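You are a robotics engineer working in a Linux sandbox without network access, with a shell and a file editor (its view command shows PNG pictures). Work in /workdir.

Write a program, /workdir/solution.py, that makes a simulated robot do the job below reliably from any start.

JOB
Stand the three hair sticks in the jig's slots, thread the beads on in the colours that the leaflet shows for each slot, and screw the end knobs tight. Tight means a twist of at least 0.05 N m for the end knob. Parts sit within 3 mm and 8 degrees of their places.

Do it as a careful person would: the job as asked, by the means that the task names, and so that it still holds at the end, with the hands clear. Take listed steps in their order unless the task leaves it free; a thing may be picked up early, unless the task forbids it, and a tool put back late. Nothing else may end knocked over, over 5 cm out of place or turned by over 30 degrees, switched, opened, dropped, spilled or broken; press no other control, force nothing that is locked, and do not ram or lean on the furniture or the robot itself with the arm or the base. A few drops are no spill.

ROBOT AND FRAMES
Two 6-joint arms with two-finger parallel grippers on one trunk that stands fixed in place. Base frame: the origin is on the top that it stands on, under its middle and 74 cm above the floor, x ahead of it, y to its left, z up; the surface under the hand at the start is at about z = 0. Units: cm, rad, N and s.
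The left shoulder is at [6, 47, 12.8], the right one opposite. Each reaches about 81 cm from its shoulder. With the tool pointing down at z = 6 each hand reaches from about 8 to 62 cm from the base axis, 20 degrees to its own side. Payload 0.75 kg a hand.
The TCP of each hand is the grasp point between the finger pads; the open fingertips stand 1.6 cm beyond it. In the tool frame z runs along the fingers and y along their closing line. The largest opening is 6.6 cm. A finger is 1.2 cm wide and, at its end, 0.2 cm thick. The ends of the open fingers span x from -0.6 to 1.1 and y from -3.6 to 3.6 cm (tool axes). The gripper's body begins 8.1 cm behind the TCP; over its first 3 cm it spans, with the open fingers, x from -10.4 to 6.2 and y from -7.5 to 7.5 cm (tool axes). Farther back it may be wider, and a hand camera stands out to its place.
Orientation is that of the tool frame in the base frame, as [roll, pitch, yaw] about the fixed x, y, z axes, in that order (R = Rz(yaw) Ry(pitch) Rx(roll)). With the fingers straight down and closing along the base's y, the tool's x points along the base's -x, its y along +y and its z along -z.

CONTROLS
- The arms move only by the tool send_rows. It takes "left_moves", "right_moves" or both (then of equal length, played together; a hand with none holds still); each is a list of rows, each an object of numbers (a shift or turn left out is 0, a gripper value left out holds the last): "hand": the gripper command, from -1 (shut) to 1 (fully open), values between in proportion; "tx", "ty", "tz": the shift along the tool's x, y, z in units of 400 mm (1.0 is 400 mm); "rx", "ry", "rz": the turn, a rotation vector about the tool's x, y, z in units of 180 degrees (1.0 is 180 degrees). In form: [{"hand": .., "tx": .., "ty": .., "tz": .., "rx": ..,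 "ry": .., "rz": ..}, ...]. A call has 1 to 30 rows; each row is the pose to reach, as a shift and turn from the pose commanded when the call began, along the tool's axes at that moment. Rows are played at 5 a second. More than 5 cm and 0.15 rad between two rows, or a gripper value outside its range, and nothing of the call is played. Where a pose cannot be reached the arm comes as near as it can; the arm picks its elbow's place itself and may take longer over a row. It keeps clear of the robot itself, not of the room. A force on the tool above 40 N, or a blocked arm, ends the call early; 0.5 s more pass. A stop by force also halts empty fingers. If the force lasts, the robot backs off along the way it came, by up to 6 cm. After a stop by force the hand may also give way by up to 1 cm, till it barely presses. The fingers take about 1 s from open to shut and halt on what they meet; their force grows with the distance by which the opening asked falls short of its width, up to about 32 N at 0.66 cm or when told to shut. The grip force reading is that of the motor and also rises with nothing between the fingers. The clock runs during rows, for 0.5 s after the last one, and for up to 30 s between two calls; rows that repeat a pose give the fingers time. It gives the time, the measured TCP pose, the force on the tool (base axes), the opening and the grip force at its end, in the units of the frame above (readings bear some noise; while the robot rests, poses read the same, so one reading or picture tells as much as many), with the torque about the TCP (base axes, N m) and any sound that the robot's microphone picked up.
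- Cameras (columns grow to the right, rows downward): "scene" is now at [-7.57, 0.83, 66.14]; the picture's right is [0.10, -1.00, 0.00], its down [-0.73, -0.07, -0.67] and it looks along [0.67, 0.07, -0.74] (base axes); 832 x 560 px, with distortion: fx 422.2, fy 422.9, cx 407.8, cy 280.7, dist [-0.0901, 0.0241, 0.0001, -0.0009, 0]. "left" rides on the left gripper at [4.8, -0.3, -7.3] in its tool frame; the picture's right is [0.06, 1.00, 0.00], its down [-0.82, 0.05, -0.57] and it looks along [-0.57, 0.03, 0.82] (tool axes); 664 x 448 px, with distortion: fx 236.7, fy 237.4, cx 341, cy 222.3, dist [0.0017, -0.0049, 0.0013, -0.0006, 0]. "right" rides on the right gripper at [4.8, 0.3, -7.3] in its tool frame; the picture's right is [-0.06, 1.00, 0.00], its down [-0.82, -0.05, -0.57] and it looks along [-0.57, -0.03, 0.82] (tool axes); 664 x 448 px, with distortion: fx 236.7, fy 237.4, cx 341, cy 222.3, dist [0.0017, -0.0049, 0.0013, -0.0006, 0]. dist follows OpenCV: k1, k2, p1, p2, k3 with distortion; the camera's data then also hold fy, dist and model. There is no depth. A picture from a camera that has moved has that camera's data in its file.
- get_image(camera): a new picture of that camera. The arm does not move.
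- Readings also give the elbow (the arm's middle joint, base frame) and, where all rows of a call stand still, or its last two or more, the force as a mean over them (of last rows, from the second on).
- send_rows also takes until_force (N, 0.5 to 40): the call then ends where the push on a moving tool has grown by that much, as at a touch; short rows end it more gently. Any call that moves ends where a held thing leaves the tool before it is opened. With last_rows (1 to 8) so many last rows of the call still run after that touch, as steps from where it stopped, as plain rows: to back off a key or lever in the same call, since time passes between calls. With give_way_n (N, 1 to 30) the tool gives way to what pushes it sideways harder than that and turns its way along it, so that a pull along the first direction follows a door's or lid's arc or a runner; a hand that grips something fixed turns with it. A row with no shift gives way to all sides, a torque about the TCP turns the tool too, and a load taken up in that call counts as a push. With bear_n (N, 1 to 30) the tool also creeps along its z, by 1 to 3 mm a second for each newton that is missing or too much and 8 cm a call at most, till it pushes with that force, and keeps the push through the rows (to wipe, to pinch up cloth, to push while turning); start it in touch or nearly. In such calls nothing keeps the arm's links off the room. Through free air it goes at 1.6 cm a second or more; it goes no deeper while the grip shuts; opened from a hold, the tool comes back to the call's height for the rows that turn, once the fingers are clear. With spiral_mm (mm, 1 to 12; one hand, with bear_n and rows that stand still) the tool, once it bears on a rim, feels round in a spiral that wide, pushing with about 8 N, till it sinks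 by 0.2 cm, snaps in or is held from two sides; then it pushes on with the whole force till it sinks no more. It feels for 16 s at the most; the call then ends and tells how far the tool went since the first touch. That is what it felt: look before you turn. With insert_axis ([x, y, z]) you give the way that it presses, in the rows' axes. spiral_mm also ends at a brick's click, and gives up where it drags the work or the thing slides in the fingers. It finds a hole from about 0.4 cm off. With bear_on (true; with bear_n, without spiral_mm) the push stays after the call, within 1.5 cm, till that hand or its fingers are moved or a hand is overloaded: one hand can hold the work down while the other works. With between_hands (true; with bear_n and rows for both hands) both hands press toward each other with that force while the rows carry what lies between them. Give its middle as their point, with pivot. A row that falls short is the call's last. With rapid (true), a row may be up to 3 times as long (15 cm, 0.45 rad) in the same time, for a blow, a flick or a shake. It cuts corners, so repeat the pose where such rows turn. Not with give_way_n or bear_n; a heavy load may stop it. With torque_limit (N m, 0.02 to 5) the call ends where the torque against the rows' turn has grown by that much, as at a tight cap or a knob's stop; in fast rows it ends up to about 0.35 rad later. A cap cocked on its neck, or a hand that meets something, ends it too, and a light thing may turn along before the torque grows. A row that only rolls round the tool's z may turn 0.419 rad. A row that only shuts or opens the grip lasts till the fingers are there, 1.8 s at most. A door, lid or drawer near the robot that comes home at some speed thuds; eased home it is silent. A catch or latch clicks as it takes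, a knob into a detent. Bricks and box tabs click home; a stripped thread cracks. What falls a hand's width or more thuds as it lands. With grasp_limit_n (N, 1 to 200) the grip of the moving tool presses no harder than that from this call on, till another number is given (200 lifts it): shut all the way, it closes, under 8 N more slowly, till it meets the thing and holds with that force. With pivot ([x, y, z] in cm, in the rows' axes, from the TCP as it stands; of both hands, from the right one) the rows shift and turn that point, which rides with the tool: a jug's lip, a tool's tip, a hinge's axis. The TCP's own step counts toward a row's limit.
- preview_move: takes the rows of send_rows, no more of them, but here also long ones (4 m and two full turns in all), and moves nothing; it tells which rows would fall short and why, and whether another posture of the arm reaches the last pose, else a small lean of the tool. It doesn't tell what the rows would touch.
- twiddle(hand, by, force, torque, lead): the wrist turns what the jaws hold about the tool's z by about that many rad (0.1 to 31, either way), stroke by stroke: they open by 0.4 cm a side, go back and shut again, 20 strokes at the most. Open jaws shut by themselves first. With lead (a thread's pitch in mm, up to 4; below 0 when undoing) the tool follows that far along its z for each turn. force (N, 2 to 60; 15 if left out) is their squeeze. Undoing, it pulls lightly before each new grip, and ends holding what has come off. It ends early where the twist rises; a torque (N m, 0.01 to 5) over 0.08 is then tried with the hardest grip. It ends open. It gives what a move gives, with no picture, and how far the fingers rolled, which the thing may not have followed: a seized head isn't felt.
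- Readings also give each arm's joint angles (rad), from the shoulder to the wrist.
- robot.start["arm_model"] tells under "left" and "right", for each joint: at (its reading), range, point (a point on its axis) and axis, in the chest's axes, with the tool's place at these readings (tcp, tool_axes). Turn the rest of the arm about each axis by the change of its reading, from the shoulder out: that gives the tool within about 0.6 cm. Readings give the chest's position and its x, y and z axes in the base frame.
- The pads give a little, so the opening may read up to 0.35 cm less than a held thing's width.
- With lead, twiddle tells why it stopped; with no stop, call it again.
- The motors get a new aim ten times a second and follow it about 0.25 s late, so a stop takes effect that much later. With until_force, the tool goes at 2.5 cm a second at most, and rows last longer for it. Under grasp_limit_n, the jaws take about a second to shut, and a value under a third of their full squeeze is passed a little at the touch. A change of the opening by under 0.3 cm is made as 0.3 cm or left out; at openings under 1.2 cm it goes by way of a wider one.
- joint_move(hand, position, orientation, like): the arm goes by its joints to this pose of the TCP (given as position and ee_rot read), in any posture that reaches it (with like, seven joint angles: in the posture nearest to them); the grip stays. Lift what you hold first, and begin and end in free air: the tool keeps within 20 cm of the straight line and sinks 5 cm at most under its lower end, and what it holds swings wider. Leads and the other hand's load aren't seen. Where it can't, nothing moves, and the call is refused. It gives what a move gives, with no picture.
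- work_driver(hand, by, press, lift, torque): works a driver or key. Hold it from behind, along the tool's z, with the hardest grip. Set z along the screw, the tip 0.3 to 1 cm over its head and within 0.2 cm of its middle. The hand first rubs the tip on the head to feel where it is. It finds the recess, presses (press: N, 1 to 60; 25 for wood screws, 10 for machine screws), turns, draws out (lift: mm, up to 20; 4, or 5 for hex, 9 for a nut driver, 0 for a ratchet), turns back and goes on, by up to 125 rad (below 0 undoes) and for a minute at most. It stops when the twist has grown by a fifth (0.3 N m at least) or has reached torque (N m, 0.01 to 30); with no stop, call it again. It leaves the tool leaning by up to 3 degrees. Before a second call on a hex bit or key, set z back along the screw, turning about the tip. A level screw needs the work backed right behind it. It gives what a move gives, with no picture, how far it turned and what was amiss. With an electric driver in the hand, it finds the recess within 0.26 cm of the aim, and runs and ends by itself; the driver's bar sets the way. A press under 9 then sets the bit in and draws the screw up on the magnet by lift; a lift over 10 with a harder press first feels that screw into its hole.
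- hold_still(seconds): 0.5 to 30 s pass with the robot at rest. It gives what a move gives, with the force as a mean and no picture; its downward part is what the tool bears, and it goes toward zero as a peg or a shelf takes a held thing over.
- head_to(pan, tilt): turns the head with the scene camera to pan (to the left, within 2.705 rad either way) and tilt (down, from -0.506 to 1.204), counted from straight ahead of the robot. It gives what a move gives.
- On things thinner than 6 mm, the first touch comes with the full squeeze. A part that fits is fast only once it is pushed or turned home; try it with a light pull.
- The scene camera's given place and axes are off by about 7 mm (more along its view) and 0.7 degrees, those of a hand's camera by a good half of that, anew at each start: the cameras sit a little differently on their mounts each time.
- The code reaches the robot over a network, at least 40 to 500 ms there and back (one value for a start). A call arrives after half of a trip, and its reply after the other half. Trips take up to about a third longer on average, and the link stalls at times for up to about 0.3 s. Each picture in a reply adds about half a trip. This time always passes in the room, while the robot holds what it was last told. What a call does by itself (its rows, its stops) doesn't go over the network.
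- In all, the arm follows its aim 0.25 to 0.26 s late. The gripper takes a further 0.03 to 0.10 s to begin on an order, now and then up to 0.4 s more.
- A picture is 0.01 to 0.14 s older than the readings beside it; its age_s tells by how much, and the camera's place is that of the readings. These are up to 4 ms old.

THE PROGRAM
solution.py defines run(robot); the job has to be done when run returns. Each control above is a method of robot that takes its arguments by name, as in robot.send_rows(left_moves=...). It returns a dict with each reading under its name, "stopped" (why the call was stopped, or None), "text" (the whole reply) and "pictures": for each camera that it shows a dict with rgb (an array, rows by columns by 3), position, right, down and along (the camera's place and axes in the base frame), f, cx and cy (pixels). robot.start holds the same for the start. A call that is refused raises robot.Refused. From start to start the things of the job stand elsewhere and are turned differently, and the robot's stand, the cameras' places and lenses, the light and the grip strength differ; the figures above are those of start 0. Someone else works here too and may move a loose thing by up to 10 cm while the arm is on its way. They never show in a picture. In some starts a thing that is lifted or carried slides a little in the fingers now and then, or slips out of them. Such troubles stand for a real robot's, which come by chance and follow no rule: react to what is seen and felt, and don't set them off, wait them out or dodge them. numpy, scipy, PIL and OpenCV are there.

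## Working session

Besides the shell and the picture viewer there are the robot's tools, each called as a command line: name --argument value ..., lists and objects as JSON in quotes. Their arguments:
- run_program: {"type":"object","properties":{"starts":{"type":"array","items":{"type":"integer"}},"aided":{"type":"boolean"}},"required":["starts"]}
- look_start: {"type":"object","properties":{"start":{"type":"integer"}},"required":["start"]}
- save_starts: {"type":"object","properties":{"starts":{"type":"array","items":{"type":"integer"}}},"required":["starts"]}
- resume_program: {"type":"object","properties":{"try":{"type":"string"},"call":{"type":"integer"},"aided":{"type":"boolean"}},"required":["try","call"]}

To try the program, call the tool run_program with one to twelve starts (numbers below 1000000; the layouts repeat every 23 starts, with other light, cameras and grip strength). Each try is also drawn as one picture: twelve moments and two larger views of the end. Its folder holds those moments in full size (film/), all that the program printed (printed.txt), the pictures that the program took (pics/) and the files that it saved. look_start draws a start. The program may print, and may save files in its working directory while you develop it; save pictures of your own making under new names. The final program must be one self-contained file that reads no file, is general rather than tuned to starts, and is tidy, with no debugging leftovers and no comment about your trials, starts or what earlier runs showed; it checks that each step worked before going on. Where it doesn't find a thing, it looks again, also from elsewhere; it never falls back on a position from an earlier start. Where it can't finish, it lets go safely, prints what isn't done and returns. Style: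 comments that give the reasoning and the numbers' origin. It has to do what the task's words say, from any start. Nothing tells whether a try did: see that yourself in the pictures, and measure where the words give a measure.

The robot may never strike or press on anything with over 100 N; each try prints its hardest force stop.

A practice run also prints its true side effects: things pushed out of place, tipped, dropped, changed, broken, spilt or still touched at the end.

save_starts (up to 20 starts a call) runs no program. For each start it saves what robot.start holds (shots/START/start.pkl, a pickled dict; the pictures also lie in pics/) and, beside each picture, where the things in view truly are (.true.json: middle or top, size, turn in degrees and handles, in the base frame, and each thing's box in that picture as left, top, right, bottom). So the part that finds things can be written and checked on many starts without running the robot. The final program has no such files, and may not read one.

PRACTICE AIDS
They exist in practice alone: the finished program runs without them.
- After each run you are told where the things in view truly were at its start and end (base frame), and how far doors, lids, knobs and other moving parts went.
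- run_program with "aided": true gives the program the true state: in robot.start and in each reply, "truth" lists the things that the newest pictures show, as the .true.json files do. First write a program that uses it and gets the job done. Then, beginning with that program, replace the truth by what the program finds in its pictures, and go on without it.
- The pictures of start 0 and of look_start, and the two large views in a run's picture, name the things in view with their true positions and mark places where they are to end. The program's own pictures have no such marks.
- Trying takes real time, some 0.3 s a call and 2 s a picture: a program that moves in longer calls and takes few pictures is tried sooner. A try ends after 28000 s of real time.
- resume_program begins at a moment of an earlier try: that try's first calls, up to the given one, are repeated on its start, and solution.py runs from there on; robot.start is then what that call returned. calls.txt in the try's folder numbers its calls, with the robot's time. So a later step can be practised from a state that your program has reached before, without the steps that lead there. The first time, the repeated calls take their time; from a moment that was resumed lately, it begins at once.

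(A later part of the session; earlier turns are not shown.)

run_program --starts '[119,120,121,122,123,124,125,126]'

```text
start 119: the program ran to its end; ended at 958 s after 625 calls; force stops 0; side effects: none; picture: runs/046_start119/film.png
truly, at the start (base frame, cm): hair stick middle [28.9, 39.6, 8.6], turned -68.0 degrees; green bead middle [42.5, 13.0, 0.6], turned -93.0 degrees; white bead middle [24.9, 8.4, 0.6], turned -78.0 degrees; pink bead middle [28.9, -2.2, 0.6], turned 28.0 degrees; white bead middle [42.7, 18.6, 0.6], turned 171.0 degrees; hair stick middle [33.5, 39.8, 8.6], turned -133.0 degrees; blue bead middle [41.0, 9.3, 0.6], turned -76.0 degrees; yellow bead middle [24.5, -7.2, 0.6], turned 152.0 degrees; blue bead middle [25.5, 32.4, 0.6], turned -150.0 degrees; white bead middle [37.9, 1.8, 0.6], turned -89.0 degrees; hair stick middle [38.4, 39.7, 8.6], turned -23.0 degrees; pink bead middle [34.8, 29.8, 0.6], turned 17.0 degrees; green bead middle [19.0, -0.7, 0.6], turned 71.0 degrees; yellow bead middle [26.0, 47.3, 0.6], turned 129.0 degrees; pink bead middle [40.2, 25.4, 0.6], turned 153.0 degrees; end knob middle [43.5, 3.1, 0.7], turned -98.0 degrees
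truly, at the end (base frame, cm): hair stick middle [32.9, 11.2, 9.0], turned -92.0 degrees; green bead middle [32.8, 22.6, 12.0], turned 2.0 degrees; white bead middle [24.9, 8.4, 0.6], turned -78.0 degrees; pink bead middle [28.9, -2.2, 0.6], turned 28.0 degrees; white bead middle [32.8, 22.6, 13.2], turned -101.0 degrees; hair stick middle [33.0, 17.0, 9.0], turned -92.0 degrees; blue bead middle [41.0, 9.3, 0.6], turned -76.0 degrees; yellow bead middle [33.0, 17.0, 13.2], turned 137.0 degrees; blue bead middle [33.1, 17.0, 12.0], turned -59.0 degrees; white bead middle [37.9, 1.8, 0.6], turned -89.0 degrees; hair stick middle [32.9, 22.7, 9.0], turned -90.0 degrees; pink bead middle [34.8, 29.8, 0.6], turned 17.0 degrees; green bead middle [10.8, 2.5, 0.6], turned 72.0 degrees; yellow bead middle [26.0, 47.3, 0.6], turned 129.0 degrees; pink bead middle [32.9, 11.3, 12.0], turned -172.0 degrees; end knob middle [43.5, 3.1, 0.7], turned -98.0 degrees
While trying to stand a stick in slot 1: stopped in row 7 (left hand): the held thing left the tool.
While trying to thread bead 2 in slot 3: the green part is no longer in place.
Gave up: no green part could be taken.
Not done: thread bead 2 in slot 3; thread bead 3 in slot 1; thread bead 3 in slot 2; thread bead 3 in slot 3; thread bead 4 in slot 1; thread bead 4 in slot 2; thread bead 4 in slot 3; screw the knob tight in slot 1; screw the knob tight in slot 2; screw the knob tight in slot 3; set the stick in slot 1 upright; set the stick in slot 2 upright; set the stick in slot 3 upright

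start 120: the program ran to its end; ended at 1744 s after 1044 calls; force stops 0; side effects: none; picture: runs/046_start120/film.png
truly, at the start (base frame, cm): hair stick middle [34.8, 40.7, 8.6], turned -60.0 degrees; green bead middle [22.9, 7.9, 0.6], turned 128.0 degrees; white bead middle [22.6, 12.7, 0.6], turned -113.0 degrees; pink bead middle [36.6, -3.3, 0.6], turned 58.0 degrees; white bead middle [49.6, 43.1, 0.6], turned 142.0 degrees; hair stick middle [39.3, 41.4, 8.6], turned -125.0 degrees; blue bead middle [43.3, 5.0, 0.6], turned -159.0 degrees; yellow bead middle [19.6, -1.4, 0.6], turned -127.0 degrees; blue bead middle [17.6, 23.4, 0.6], turned 137.0 degrees; white bead middle [28.2, 0.8, 0.6], turned -29.0 degrees; hair stick middle [44.2, 42.0, 8.6], turned -15.0 degrees; pink bead middle [43.0, 20.8, 0.6], turned -98.0 degrees; green bead middle [16.6, 9.7, 0.6], turned 22.0 degrees; yellow bead middle [24.7, 37.1, 0.6], turned -142.0 degrees; pink bead middle [22.1, 29.9, 0.6], turned 122.0 degrees; end knob middle [44.3, 10.4, 0.7], turned 139.0 degrees
truly, at the end (base frame, cm): hair stick middle [33.0, 11.3, 9.0], turned -90.0 degrees; green bead middle [33.1, 22.8, 12.0], turned -180.0 degrees; white bead middle [33.1, 22.8, 13.2], turned -51.0 degrees; pink bead middle [33.1, 22.9, 14.4], turned 117.0 degrees; white bead middle [33.0, 16.9, 15.6], turned 112.0 degrees; hair stick middle [33.0, 16.9, 9.0], turned 88.0 degrees; blue bead middle [33.0, 16.9, 12.0], turned -68.0 degrees; yellow bead middle [33.0, 16.9, 13.2], turned -58.0 degrees; blue bead middle [33.0, 16.9, 14.4], turned 172.0 degrees; white bead middle [33.1, 22.9, 15.6], turned 30.0 degrees; hair stick middle [33.1, 22.8, 9.0], turned -90.0 degrees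; pink bead middle [33.0, 11.3, 12.0], turned -57.0 degrees; green bead middle [32.9, 11.3, 13.2], turned 90.0 degrees; yellow bead middle [32.9, 11.3, 14.4], turned -117.0 degrees; pink bead middle [32.9, 11.3, 15.6], turned -174.0 degrees; end knob middle [33.1, 22.8, 16.9], turned -171.0 degrees
While trying to stand a stick in slot 2: stopped in row 8 (left hand): the held thing left the tool.
The stick in slot 3 may still lean in its slot.
The job is done.

start 121: the program ran to its end; ended at 1655 s after 906 calls; force stops 0; side effects: none; picture: runs/046_start121/film.png
truly, at the start (base frame, cm): hair stick middle [20.5, 38.4, 8.6], turned -50.0 degrees; green bead middle [43.8, 7.8, 0.6], turned -106.0 degrees; white bead middle [14.0, 29.3, 0.6], turned 111.0 degrees; pink bead middle [23.6, 0.2, 0.6], turned 147.0 degrees; white bead middle [36.2, 40.3, 0.6], turned -144.0 degrees; hair stick middle [24.8, 39.9, 8.6], turned -115.0 degrees; blue bead middle [44.6, 26.8, 0.6], turned -149.0 degrees; yellow bead middle [27.7, -3.6, 0.6], turned -66.0 degrees; blue bead middle [18.0, 16.6, 0.6], turned 43.0 degrees; white bead middle [34.2, 3.8, 0.6], turned 161.0 degrees; hair stick middle [29.6, 41.3, 8.6], turned -5.0 degrees; pink bead middle [24.1, 24.8, 0.6], turned 94.0 degrees; green bead middle [44.4, 19.0, 0.6], turned -133.0 degrees; yellow bead middle [25.8, 5.3, 0.6], turned -11.0 degrees; pink bead middle [20.7, 28.6, 0.6], turned 174.0 degrees; end knob middle [39.5, 2.0, 0.7], turned -74.0 degrees
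truly, at the end (base frame, cm): hair stick middle [33.0, 11.2, 9.0], turned -89.0 degrees; green bead middle [32.9, 11.2, 13.2], turned 34.0 degrees; white bead middle [32.9, 16.9, 15.6], turned -178.0 degrees; pink bead middle [32.9, 11.2, 15.6], turned -144.0 degrees; white bead middle [33.0, 22.9, 13.2], turned -123.0 degrees; hair stick middle [33.0, 17.0, 9.0], turned -90.0 degrees; blue bead middle [32.9, 16.9, 14.4], turned -63.0 degrees; yellow bead middle [32.9, 17.0, 13.2], turned 9.0 degrees; blue bead middle [32.9, 17.0, 12.0], turned 121.0 degrees; white bead middle [32.9, 22.8, 15.6], turned -153.0 degrees; hair stick middle [33.0, 22.8, 9.0], turned 90.0 degrees; pink bead middle [32.9, 11.1, 12.0], turned 99.0 degrees; green bead middle [32.9, 22.8, 12.0], turned -86.0 degrees; yellow bead middle [32.9, 11.2, 14.4], turned 109.0 degrees; pink bead middle [32.9, 22.8, 14.4], turned -125.0 degrees; end knob middle [32.9, 17.0, 16.9], turned -23.0 degrees
While trying to thread bead 4 in slot 3: the bead did not slide down the pin.
While trying to screw the knob tight in slot 3: the knob part is no longer in place.
The job is done.

start 122: the program ran to its end; ended at 1488 s after 888 calls; force stops 0; side effects: none; picture: runs/046_start122/film.png
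truly, at the start (base frame, cm): hair stick middle [30.0, 47.0, 8.6], turned -73.0 degrees; green bead middle [40.9, 22.6, 0.6], turned 91.0 degrees; white bead middle [22.0, 38.8, 0.6], turned 55.0 degrees; pink bead middle [23.8, 8.6, 0.6], turned -112.0 degrees; white bead middle [22.4, 15.7, 0.6], turned -63.0 degrees; hair stick middle [34.6, 46.7, 8.6], turned -138.0 degrees; blue bead middle [21.3, 21.8, 0.6], turned 173.0 degrees; yellow bead middle [14.0, 5.8, 0.6], turned 133.0 degrees; blue bead middle [40.9, 9.9, 0.6], turned 145.0 degrees; white bead middle [43.3, 3.8, 0.6], turned -92.0 degrees; hair stick middle [39.4, 46.1, 8.6], turned -28.0 degrees; pink bead middle [47.4, 47.9, 0.6], turned 123.0 degrees; green bead middle [20.1, 31.7, 0.6], turned -44.0 degrees; yellow bead middle [44.7, 10.6, 0.6], turned 103.0 degrees; pink bead middle [12.4, 11.2, 0.6], turned -15.0 degrees; end knob middle [45.7, 15.0, 0.7], turned -102.0 degrees
truly, at the end (base frame, cm): hair stick middle [33.0, 16.2, 9.0], turned -90.0 degrees; green bead middle [33.0, 27.9, 12.0], turned 83.0 degrees; white bead middle [33.0, 27.9, 15.6], turned 50.0 degrees; pink bead middle [33.0, 16.2, 15.6], turned 27.0 degrees; white bead middle [33.0, 22.1, 15.6], turned 6.0 degrees; hair stick middle [33.0, 22.0, 9.0], turned -90.0 degrees; blue bead middle [33.0, 22.1, 14.4], turned -127.0 degrees; yellow bead middle [33.0, 22.1, 13.2], turned -152.0 degrees; blue bead middle [33.0, 22.0, 12.0], turned 120.0 degrees; white bead middle [32.9, 27.9, 13.2], turned -51.0 degrees; hair stick middle [33.0, 27.8, 9.0], turned -88.0 degrees; pink bead middle [33.0, 16.2, 12.0], turned 32.0 degrees; green bead middle [32.9, 16.2, 13.2], turned 20.0 degrees; yellow bead middle [32.9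, 16.2, 14.4], turned 169.0 degrees; pink bead middle [32.9, 27.9, 14.4], turned 35.0 degrees; end knob middle [33.0, 27.9, 16.9], turned -16.0 degrees
The job is done.

start 123: the program ran to its end; ended at 1710 s after 919 calls; force stops 0; side effects: none; picture: runs/046_start123/film.png
truly, at the start (base frame, cm): hair stick middle [34.8, 41.4, 8.6], turned -51.0 degrees; green bead middle [15.6, 1.7, 0.6], turned 112.0 degrees; white bead middle [40.2, 23.9, 0.6], turned 164.0 degrees; pink bead middle [38.2, 0.4, 0.6], turned 99.0 degrees; white bead middle [22.1, -0.6, 0.6], turned -124.0 degrees; hair stick middle [39.1, 42.9, 8.6], turned -116.0 degrees; blue bead middle [23.5, 19.7, 0.6], turned -82.0 degrees; yellow bead middle [26.0, -0.6, 0.6], turned -98.0 degrees; blue bead middle [20.7, 23.4, 0.6], turned 122.0 degrees; white bead middle [46.3, -2.8, 0.6], turned -175.0 degrees; hair stick middle [43.9, 44.2, 8.6], turned -6.0 degrees; pink bead middle [19.7, 33.2, 0.6], turned 136.0 degrees; green bead middle [45.5, 21.4, 0.6], turned 84.0 degrees; yellow bead middle [27.9, 32.0, 0.6], turned -177.0 degrees; pink bead middle [20.9, 27.8, 0.6], turned -127.0 degrees; end knob middle [43.7, 9.1, 0.7], turned -101.0 degrees
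truly, at the end (base frame, cm): hair stick middle [33.0, 11.2, 9.0], turned -91.0 degrees; green bead middle [33.1, 11.2, 13.2], turned 85.0 degrees; white bead middle [33.1, 22.7, 13.2], turned -173.0 degrees; pink bead middle [33.1, 11.2, 12.0], turned 159.0 degrees; white bead middle [33.1, 17.0, 15.6], turned -55.0 degrees; hair stick middle [33.0, 17.0, 9.0], turned -90.0 degrees; blue bead middle [33.0, 17.1, 12.0], turned 60.0 degrees; yellow bead middle [33.0, 17.1, 13.2], turned -102.0 degrees; blue bead middle [33.1, 17.1, 14.4], turned 178.0 degrees; white bead middle [33.1, 22.7, 15.6], turned 140.0 degrees; hair stick middle [33.1, 22.8, 9.0], turned -91.0 degrees; pink bead middle [33.1, 11.2, 15.6], turned 164.0 degrees; green bead middle [33.1, 22.8, 12.0], turned 177.0 degrees; yellow bead middle [33.1, 11.2, 14.4], turned -154.0 degrees; pink bead middle [33.1, 22.8, 14.4], turned -74.0 degrees; end knob middle [33.1, 22.7, 16.9], turned -69.0 degrees
The job is done.

start 124: the program ran to its end; ended at 1517 s after 963 calls; force stops 0; side effects: none; picture: runs/046_start124/film.png
truly, at the start (base frame, cm): hair stick middle [26.5, 32.0, 8.6], turned -58.0 degrees; green bead middle [45.8, 9.9, 0.6], turned 22.0 degrees; white bead middle [29.4, 41.8, 0.6], turned -162.0 degrees; pink bead middle [33.7, 2.6, 0.6], turned 165.0 degrees; white bead middle [41.0, 47.3, 0.6], turned 36.0 degrees; hair stick middle [31.0, 32.9, 8.6], turned -123.0 degrees; blue bead middle [28.0, 16.0, 0.6], turned 137.0 degrees; yellow bead middle [38.3, -4.1, 0.6], turned 142.0 degrees; blue bead middle [15.4, 11.2, 0.6], turned 150.0 degrees; white bead middle [54.4, -13.7, 0.6], turned 73.0 degrees; hair stick middle [35.8, 33.6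, 8.6], turned -13.0 degrees; pink bead middle [19.6, 20.2, 0.6], turned -116.0 degrees; green bead middle [50.2, 27.1, 0.6], turned -59.0 degrees; yellow bead middle [23.7, 14.9, 0.6], turned -46.0 degrees; pink bead middle [45.3, 27.4, 0.6], turned -5.0 degrees; end knob middle [46.0, 21.9, 0.7], turned -23.0 degrees
truly, at the end (base frame, cm): hair stick middle [38.0, 11.2, 9.0], turned -91.0 degrees; green bead middle [38.0, 11.3, 13.2], turned -19.0 degrees; white bead middle [38.0, 22.8, 13.2], turned -146.0 degrees; pink bead middle [37.9, 22.9, 14.4], turned -135.0 degrees; white bead middle [38.0, 22.9, 15.6], turned 14.0 degrees; hair stick middle [37.9, 17.1, 9.0], turned -90.0 degrees; blue bead middle [37.9, 17.2, 12.0], turned -68.0 degrees; yellow bead middle [38.0, 17.2, 13.2], turned -155.0 degrees; blue bead middle [37.9, 17.2, 14.4], turned -151.0 degrees; white bead middle [37.8, 17.2, 15.6], turned 100.0 degrees; hair stick middle [38.0, 22.8, 9.0], turned 89.0 degrees; pink bead middle [38.1, 11.2, 15.6], turned -71.0 degrees; green bead middle [38.0, 22.8, 12.0], turned -177.0 degrees; yellow bead middle [38.0, 11.3, 14.4], turned -6.0 degrees; pink bead middle [38.0, 11.2, 12.0], turned 23.0 degrees; end knob middle [38.0, 22.8, 16.9], turned -64.0 degrees
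The job is done.

start 125: the program ran to its end; ended at 1358 s after 874 calls; force stops 0; side effects: none; picture: runs/046_start125/film.png
truly, at the start (base frame, cm): hair stick middle [31.8, 38.9, 8.6], turned -73.0 degrees; green bead middle [19.3, 10.7, 0.6], turned -105.0 degrees; white bead middle [24.3, 32.6, 0.6], turned 6.0 degrees; pink bead middle [23.8, 10.0, 0.6], turned 124.0 degrees; white bead middle [20.8, 22.1, 0.6], turned -109.0 degrees; hair stick middle [36.4, 38.6, 8.6], turned -138.0 degrees; blue bead middle [22.2, 3.4, 0.6], turned -52.0 degrees; yellow bead middle [28.2, -3.4, 0.6], turned -15.0 degrees; blue bead middle [35.7, 30.7, 0.6], turned 50.0 degrees; white bead middle [35.2, -1.7, 0.6], turned 126.0 degrees; hair stick middle [41.2, 38.0, 8.6], turned -28.0 degrees; pink bead middle [13.4, 21.7, 0.6], turned 161.0 degrees; green bead middle [26.0, 3.9, 0.6], turned 75.0 degrees; yellow bead middle [19.5, 36.3, 0.6], turned 124.0 degrees; pink bead middle [9.5, 24.8, 0.6], turned -54.0 degrees; end knob middle [37.8, 3.8, 0.7], turned -108.0 degrees
truly, at the end (base frame, cm): hair stick middle [33.0, 11.2, 9.0], turned -91.0 degrees; green bead middle [33.1, 22.8, 12.0], turned -3.0 degrees; white bead middle [33.0, 17.0, 15.6], turned 16.0 degrees; pink bead middle [33.1, 11.1, 12.0], turned 152.0 degrees; white bead middle [33.0, 22.8, 15.6], turned -57.0 degrees; hair stick middle [33.0, 17.0, 9.0], turned -91.0 degrees; blue bead middle [33.1, 17.0, 14.4], turned -6.0 degrees; yellow bead middle [33.0, 17.0, 13.2], turned 42.0 degrees; blue bead middle [33.1, 17.0, 12.0], turned -63.0 degrees; white bead middle [33.1, 22.8, 13.2], turned 138.0 degrees; hair stick middle [33.0, 22.8, 9.0], turned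 -90.0 degrees; pink bead middle [33.1, 11.1, 15.6], turned -127.0 degrees; green bead middle [33.1, 11.1, 13.2], turned -93.0 degrees; yellow bead middle [33.1, 11.1, 14.4], turned 116.0 degrees; pink bead middle [33.1, 22.8, 14.4], turned 15.0 degrees; end knob middle [33.1, 22.8, 16.9], turned -60.0 degrees
The job is done.

start 126: the program ran to its end; ended at 1550 s after 988 calls; force stops 0; side effects: none; picture: runs/046_start126/film.png
truly, at the start (base frame, cm): hair stick middle [27.4, 44.1, 8.6], turned -86.0 degrees; green bead middle [41.3, 34.3, 0.6], turned -24.0 degrees; white bead middle [30.3, 25.3, 0.6], turned 138.0 degrees; pink bead middle [25.9, 1.6, 0.6], turned 107.0 degrees; white bead middle [44.4, 30.6, 0.6], turned 99.0 degrees; hair stick middle [31.7, 42.8, 8.6], turned -151.0 degrees; blue bead middle [46.0, 13.2, 0.6], turned -71.0 degrees; yellow bead middle [23.4, -9.5, 0.6], turned 81.0 degrees; blue bead middle [20.6, 12.8, 0.6], turned 174.0 degrees; white bead middle [51.9, -7.7, 0.6], turned -173.0 degrees; hair stick middle [36.3, 41.1, 8.6], turned -41.0 degrees; pink bead middle [24.1, 20.3, 0.6], turned -46.0 degrees; green bead middle [22.9, 24.3, 0.6], turned -123.0 degrees; yellow bead middle [43.1, 48.4, 0.6], turned 161.0 degrees; pink bead middle [49.8, 26.1, 0.6], turned 166.0 degrees; end knob middle [44.2, 3.4, 0.7], turned 111.0 degrees
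truly, at the end (base frame, cm): hair stick middle [37.9, 11.2, 9.0], turned -89.0 degrees; green bead middle [38.0, 22.7, 12.0], turned 2.0 degrees; white bead middle [38.0, 22.7, 15.6], turned -85.0 degrees; pink bead middle [37.9, 11.1, 15.6], turned -176.0 degrees; white bead middle [38.0, 22.7, 13.2], turned 128.0 degrees; hair stick middle [38.0, 17.0, 9.0], turned -90.0 degrees; blue bead middle [38.0, 17.0, 12.0], turned -60.0 degrees; yellow bead middle [37.9, 17.0, 13.2], turned 164.0 degrees; blue bead middle [37.9, 17.0, 14.4], turned -125.0 degrees; white bead middle [38.0, 17.1, 15.6], turned -33.0 degrees; hair stick middle [38.0, 22.8, 9.0], turned -90.0 degrees; pink bead middle [38.0, 22.7, 14.4], turned 10.0 degrees; green bead middle [37.9, 11.1, 13.2], turned -89.0 degrees; yellow bead middle [37.9, 11.1, 14.4], turned 169.0 degrees; pink bead middle [37.9, 11.1, 12.0], turned -133.0 degrees; end knob middle [38.0, 22.7, 16.9], turned 68.0 degrees
While trying to thread bead 3 in slot 2: the bead did not slide down the pin.
The job is done.
```

```bash
cd /workdir && ls runs/046_start119/pics/*.png | sed 's#.*/##' | sort -n | tail -75 | tr '\n' ' '; python - <<'E'
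import glob,json
fs=sorted(glob.glob('runs/046_start119/pics/*.json'),key=lambda f:int(f.split('/')[-1].split('_')[0]))
for f in fs[-62:]:
    j=json.load(open(f)); print(f.split('/')[-1],[round(x,1) for x in j['position']],[round(x,2) for x in j['along']])
E
```

```text
416_left.png 419_left.png 433_left.png 435_left.png 438_left.png 445_left.png 448_left.png 460_left.png 462_left.png 466_left.png 472_left.png 475_left.png 488_left.png 490_left.png 493_left.png 499_left.png 502_left.png 516_left.png 519_left.png 524_left.png 530_left.png 534_left.png 545_left.png 548_left.png 551_left.png 554_left.png 556_left.png 558_left.png 561_scene.png 563_left.png 565_left.png 568_scene.png 570_scene.png 572_left.png 574_left.png 577_left.png 580_left.png 582_left.png 585_left.png 587_left.png 589_left.png 591_left.png 593_left.png 595_left.png 597_left.png 600_scene.png 602_scene.png 604_scene.png 606_left.png 608_left.png 610_left.png 612_left.png 614_left.png 617_left.png 619_left.png 621_left.png 624_left.png 626_left.png 629_scene.png 631_scene.png 633_scene.png 635_left.png 637_left.png 639_left.png 642_left.png 644_left.png 646_left.png 648_left.png 650_left.png 654_left.png 657_left.png 660_left.png 662_left.png 664_left.png 667_left.png 490_left.json [45.0, 22.5, 15.1] [-0.29, -0.47, -0.84]
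493_left.json [42.8, 23.1, 11.5] [-0.0, -0.55, -0.84]
499_left.json [20.0, 20.0, 29.5] [0.59, 0.02, -0.81]
502_left.json [28.6, 22.8, 29.4] [0.58, 0.03, -0.81]
516_left.json [28.2, 22.7, 28.2] [0.58, 0.03, -0.81]
519_left.json [28.9, -8.3, 14.7] [-0.54, 0.17, -0.82]
524_left.json [20.4, -8.2, 11.0] [0.57, 0.17, -0.8]
530_left.json [20.0, 14.2, 29.9] [0.59, 0.02, -0.81]
534_left.json [28.6, 17.0, 29.8] [0.58, 0.03, -0.81]
545_left.json [28.3, 17.0, 28.2] [0.58, 0.03, -0.81]
548_left.json [18.0, 3.7, 15.2] [0.16, -0.54, -0.83]
551_left.json [20.7, 3.7, 11.6] [-0.19, -0.52, -0.83]
554_left.json [28.2, 11.2, 28.0] [0.58, 0.04, -0.81]
556_left.json [29.8, 14.5, 28.4] [0.42, -0.39, -0.82]
558_left.json [17.3, 3.7, 15.0] [0.25, -0.51, -0.82]
561_scene.json [-8.7, 2.5, 65.2] [0.55, 0.19, -0.81]
563_left.json [8.7, 3.6, 14.6] [0.41, -0.2, -0.89]
565_left.json [9.0, 4.1, 15.3] [0.41, -0.2, -0.89]
568_scene.json [-11.6, 4.5, 63.8] [0.29, 0.29, -0.91]
570_scene.json [-10.2, -2.5, 63.8] [0.38, -0.16, -0.91]
572_left.json [8.7, 3.8, 14.5] [0.41, -0.19, -0.89]
574_left.json [9.3, 1.5, 15.2] [0.34, 0.33, -0.88]
577_left.json [18.4, 10.3, 11.7] [-0.62, -0.59, -0.52]
580_left.json [32.5, 17.3, 26.3] [0.58, 0.03, -0.82]
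582_left.json [37.3, 37.4, 26.4] [0.57, 0.02, -0.82]
585_left.json [31.4, 3.2, 24.7] [0.7, -0.16, -0.7]
587_left.json [17.5, 9.5, 26.2] [0.59, 0.02, -0.8]
589_left.json [17.3, 31.6, 26.8] [0.59, 0.01, -0.81]
591_left.json [8.8, 3.8, 14.5] [0.41, -0.2, -0.89]
593_left.json [16.2, -5.3, 25.6] [0.63, -0.14, -0.77]
595_left.json [29.1, 49.2, 26.9] [0.57, 0.02, -0.82]
597_left.json [7.4, 12.3, 26.1] [0.59, 0.02, -0.81]
600_scene.json [-8.7, 2.5, 65.2] [0.55, 0.19, -0.81]
602_scene.json [-11.6, 4.5, 63.8] [0.28, 0.29, -0.91]
604_scene.json [-10.2, -2.5, 63.8] [0.38, -0.16, -0.91]
606_left.json [31.4, 25.8, 24.3] [0.12, -0.7, -0.71]
608_left.json [41.4, 40.8, 26.9] [-0.02, -0.55, -0.83]
610_left.json [35.6, 6.7, 24.5] [0.1, -0.73, -0.68]
612_left.json [8.7, 2.4, 15.2] [0.45, 0.13, -0.88]
614_left.json [9.8, 1.1, 15.5] [0.25, 0.4, -0.88]
617_left.json [21.6, 12.6, 26.4] [-0.0, -0.55, -0.84]
619_left.json [21.4, 34.9, 26.8] [-0.01, -0.55, -0.83]
621_left.json [19.6, -0.4, 23.9] [0.04, -0.75, -0.66]
624_left.json [33.1, 52.8, 26.9] [-0.03, -0.55, -0.84]
626_left.json [11.3, 17.5, 26.2] [0.0, -0.61, -0.8]
629_scene.json [-8.7, 2.5, 65.2] [0.55, 0.19, -0.81]
631_scene.json [-11.6, 4.5, 63.8] [0.29, 0.29, -0.91]
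633_scene.json [-10.2, -2.5, 63.8] [0.38, -0.16, -0.91]
635_left.json [41.2, 33.3, 25.9] [-0.03, 0.6, -0.8]
637_left.json [35.6, -2.0, 26.1] [0.09, 0.46, -0.89]
639_left.json [9.0, 3.8, 15.1] [0.41, -0.21, -0.89]
642_left.json [21.1, 5.7, 26.7] [0.01, 0.59, -0.81]
644_left.json [20.8, 27.7, 27.0] [0.01, 0.59, -0.81]
646_left.json [19.7, -9.4, 25.6] [0.04, 0.43, -0.9]
648_left.json [32.6, 45.3, 26.7] [-0.02, 0.6, -0.8]
650_left.json [11.0, 8.4, 26.1] [0.01, 0.6, -0.8]
654_left.json [9.1, 4.0, 15.2] [0.41, -0.2, -0.89]
657_left.json [16.9, -3.0, 13.0] [-0.54, 0.58, -0.61]
660_left.json [8.9, 4.0, 15.4] [0.41, -0.21, -0.89]
662_left.json [8.9, 3.9, 15.4] [0.41, -0.21, -0.89]
664_left.json [14.2, 8.4, 14.2] [-0.34, -0.58, -0.75]
667_left.json [9.8, 0.7, 15.2] [0.25, 0.4, -0.88]
```

View /workdir/runs/046_start119/film.png

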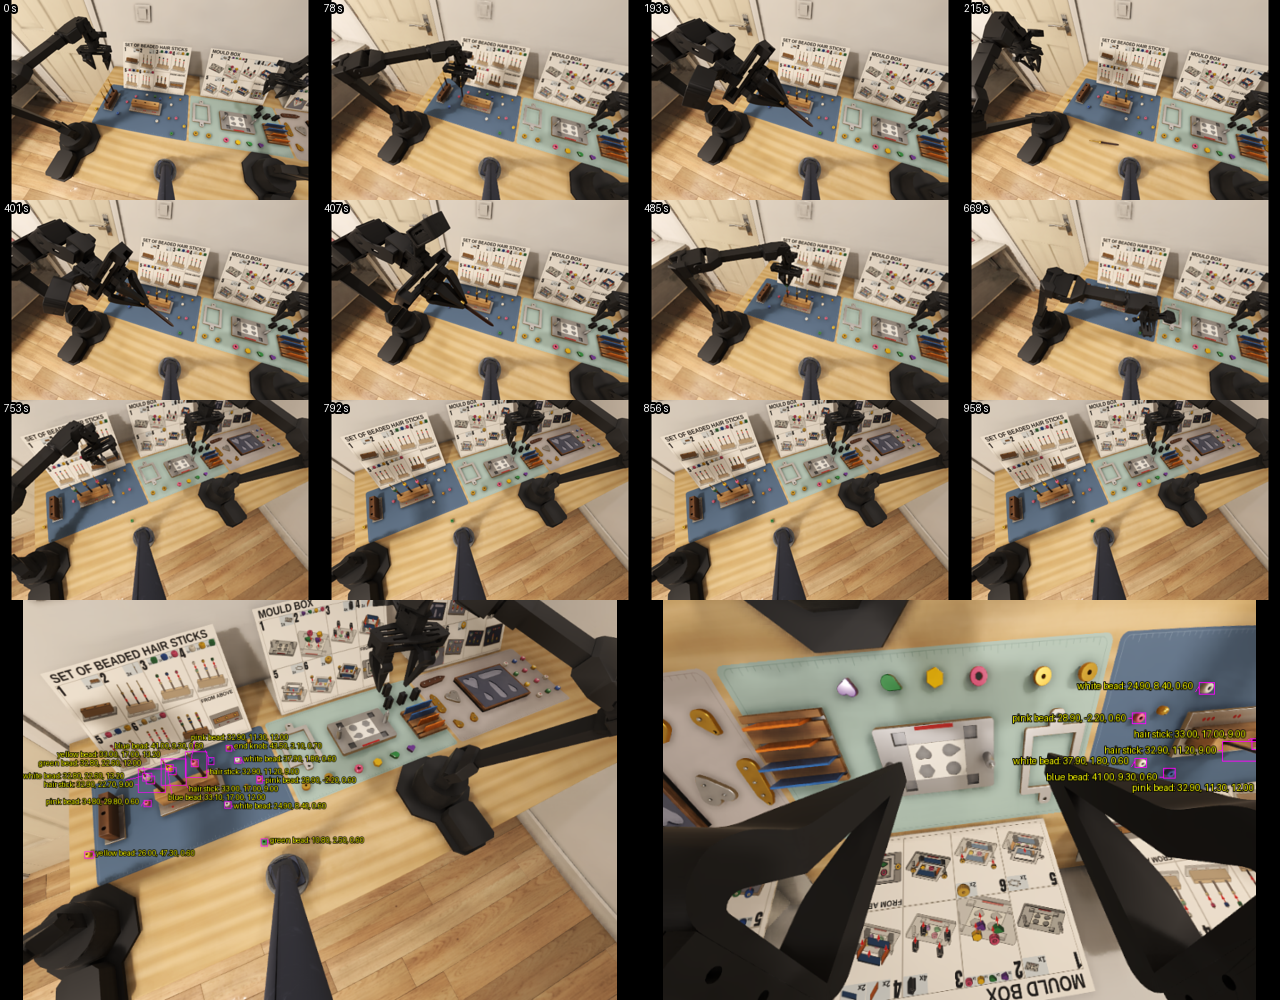

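```bash
cd /workdir && python - <<'E'
import cv2,numpy as np
ims=[]
for n in (548,551,558,563,565,572,574,577,591,612,614,639,654,657,664,667):
    im=cv2.imread(f'runs/046_start119/pics/{n}_left.png')[40:300,160:520].copy()
    cv2.putText(im,str(n),(4,16),0,.55,(0,0,255),2); ims.append(im)
cv2.imwrite('v/a.png',np.vstack([np.hstack(ims[k:k+4]) for k in range(0,len(ims),4)]))
E
```

```text
(no output)
```

View /workdir/v/a.png

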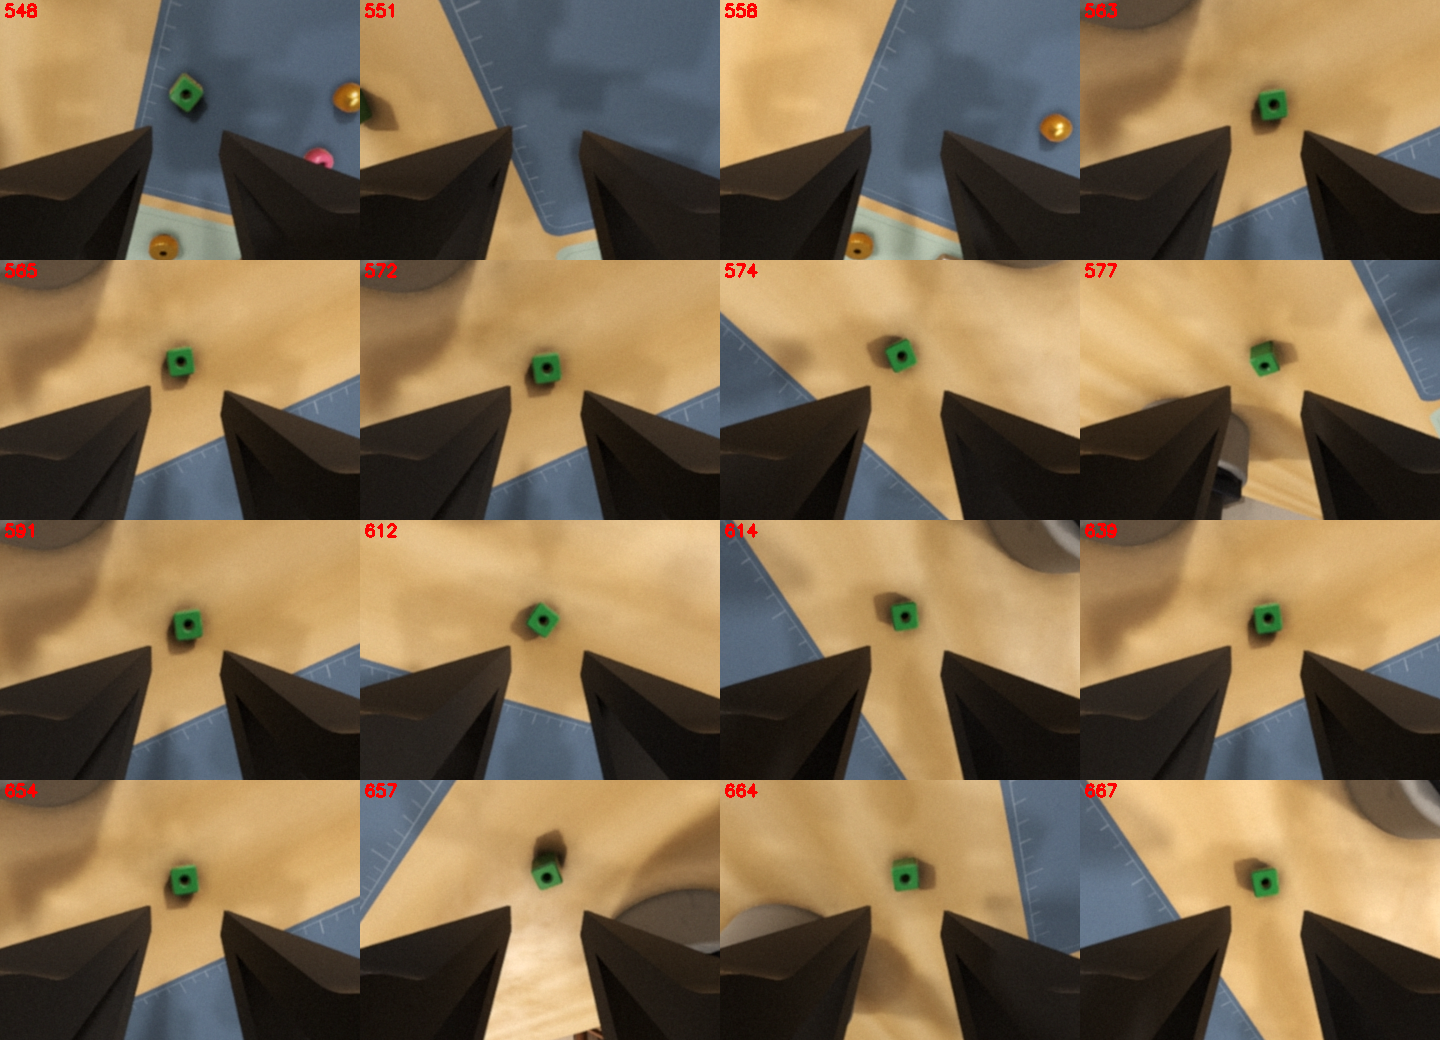

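```bash
cd /workdir; ls; md5sum solution.py hist/built_b.py; wc -l src/*; cat dev/lib.py
```

```text
dev
hist
idv
mont.py
pics
runs
shots
solution.py
src
src_old1
start0
v
zoom.py
06a5316969ccbf38236c2a5a9e425944  solution.py
06a5316969ccbf38236c2a5a9e425944  hist/built_b.py
   112 src/s1_geom.py
   137 src/s2_view.py
   193 src/s3_arm.py
   265 src/s4_models.py
    75 src/s4b_find.py
    85 src/s5_calib.py
   135 src/s6_room.py
   198 src/s7_job.py
    57 src/s7b_leaflet.py
   237 src/s8_sticks.py
   204 src/s8b_fallen.py
   372 src/s9_parts.py
   251 src/s9b_pins.py
   124 src/s9z_run.py
  2445 total
import sys,glob,pickle,json
for f in sorted(glob.glob('/workdir/src/s*.py')): exec(compile(open(f).read(),f,'exec'))
np.set_printoptions(precision=2, suppress=True, linewidth=170)
def draw(v,layers,s=3,box=None,gamma=1.,text=None):
    H,W=v.image.shape[:2]
    x0,y0,x1,y1=map(int,box if box is not None else (0,0,W,H))
    src=np.pad((255*np.clip(v.image/255,0,1)**gamma).astype(np.uint8),((200,200),(200,200),(0,0)))
    im=cv2.resize(src[y0+200:y1+200,x0+200:x1+200,::-1].copy(),None,fx=s,fy=s,interpolation=cv2.INTER_CUBIC)
    for U,c in zip(layers,[(0,255,0),(0,0,255),(255,0,255),(255,255,0)]):
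        for u in np.reshape(U,(-1,2)):
            if np.all(np.abs(u)<5000): cv2.circle(im,(int((u[0]-x0+.5)*s),int((u[1]-y0+.5)*s)),1,c,-1)
    if text: cv2.putText(im,text,(2,12),0,.45,(0,255,255),1)
    return im
def sheet(ims,cols,path='/workdir/v/a.png'):
    h=max(i.shape[0] for i in ims); w=max(i.shape[1] for i in ims)
    ims=[np.pad(i,((0,h-i.shape[0]),(0,w-i.shape[1]),(0,0))) for i in ims]
    while len(ims)%cols: ims.append(np.zeros_like(ims[0]))
    cv2.imwrite(path,np.vstack([np.hstack(ims[k:k+cols]) for k in range(0,len(ims),cols)]))
class Start:
    def __init__(s,start): s.start=start
def revive(d):
    v=View.__new__(View); v.__dict__.update(d); return v
def true_jig(J): return flat(33 if J[0,3]<35.5 else 38,17 if J[1,3]<19.5 else 22,0)
def fit_geometry(make,g,S,free,spreads,reaches=(3,2,1.5,1.5),gs=.1):
    """S: list of [view, frame_in_cam]; make(g)->(pieces,rims)"""
    g=np.array(g,float); g0=g.copy()
    def dist(cloud,v,F,px):
        p=v.project(cloud,F); h=p[cv2.convexHull(np.float32(p),returnPoints=False).ravel()]
        o=unit((np.roll(h,-1,0)-h)[:,::-1]*[1,-1]); return (px@o.T-(h*o).sum(1)).max(1)
    def clouds(g): p,r=make(g); return p+[x[0] for x in r]
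    for reach in reaches:
        M=[]
        for v,F in S:
            P,uv,n=solid_edges(*make(g),held=True)(v,F); o,c,s=v.profiles(uv,n,reach); off,s=nearest_edges(o,s,reach)
            lab=np.argmin([np.abs(dist(c,v,F,uv)) for c in clouds(g)],0); M.append((uv+off[:,None]*n,lab,s/np.hypot(s,15)))
        def res(z):
            g1=g.copy(); g1[free]=z[:len(free)]; C=clouds(g1); o=[(g1-g0)/gs]
            for i,((v,F),(px,lab,w)) in enumerate(zip(S,M)):
                x=z[len(free)+6*i:][:6]; o.append(x/(np.array(spreads[i])+1e-4)*.3); d=np.zeros(len(px))
                for k,c in enumerate(C):
                    if (lab==k).any(): d[lab==k]=dist(c,v,F@nudge(x),px[lab==k])
                o.append(d*w)
            return np.concatenate(o)
        s=least_squares(res,np.r_[g[free],np.zeros(6*len(S))],loss='cauchy',f_scale=reach/4,x_scale='jac',max_nfev=15,diff_step=None)
        g[free]=s.x[:len(free)]
        for i in range(len(S)): S[i][1]=S[i][1]@nudge(s.x[len(free)+6*i:][:6])
        print(g.round(3).tolist(),np.median(np.abs(s.fun)).round(2))
    return g
def pic(run,n,cam):
    p=json.load(open(f'/workdir/runs/{run}/pics/{n:03d}_{cam}.json')); p['rgb']=cv2.imread(f'/workdir/runs/{run}/pics/{n:03d}_{cam}.png')[...,::-1].copy(); return View(p)
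```

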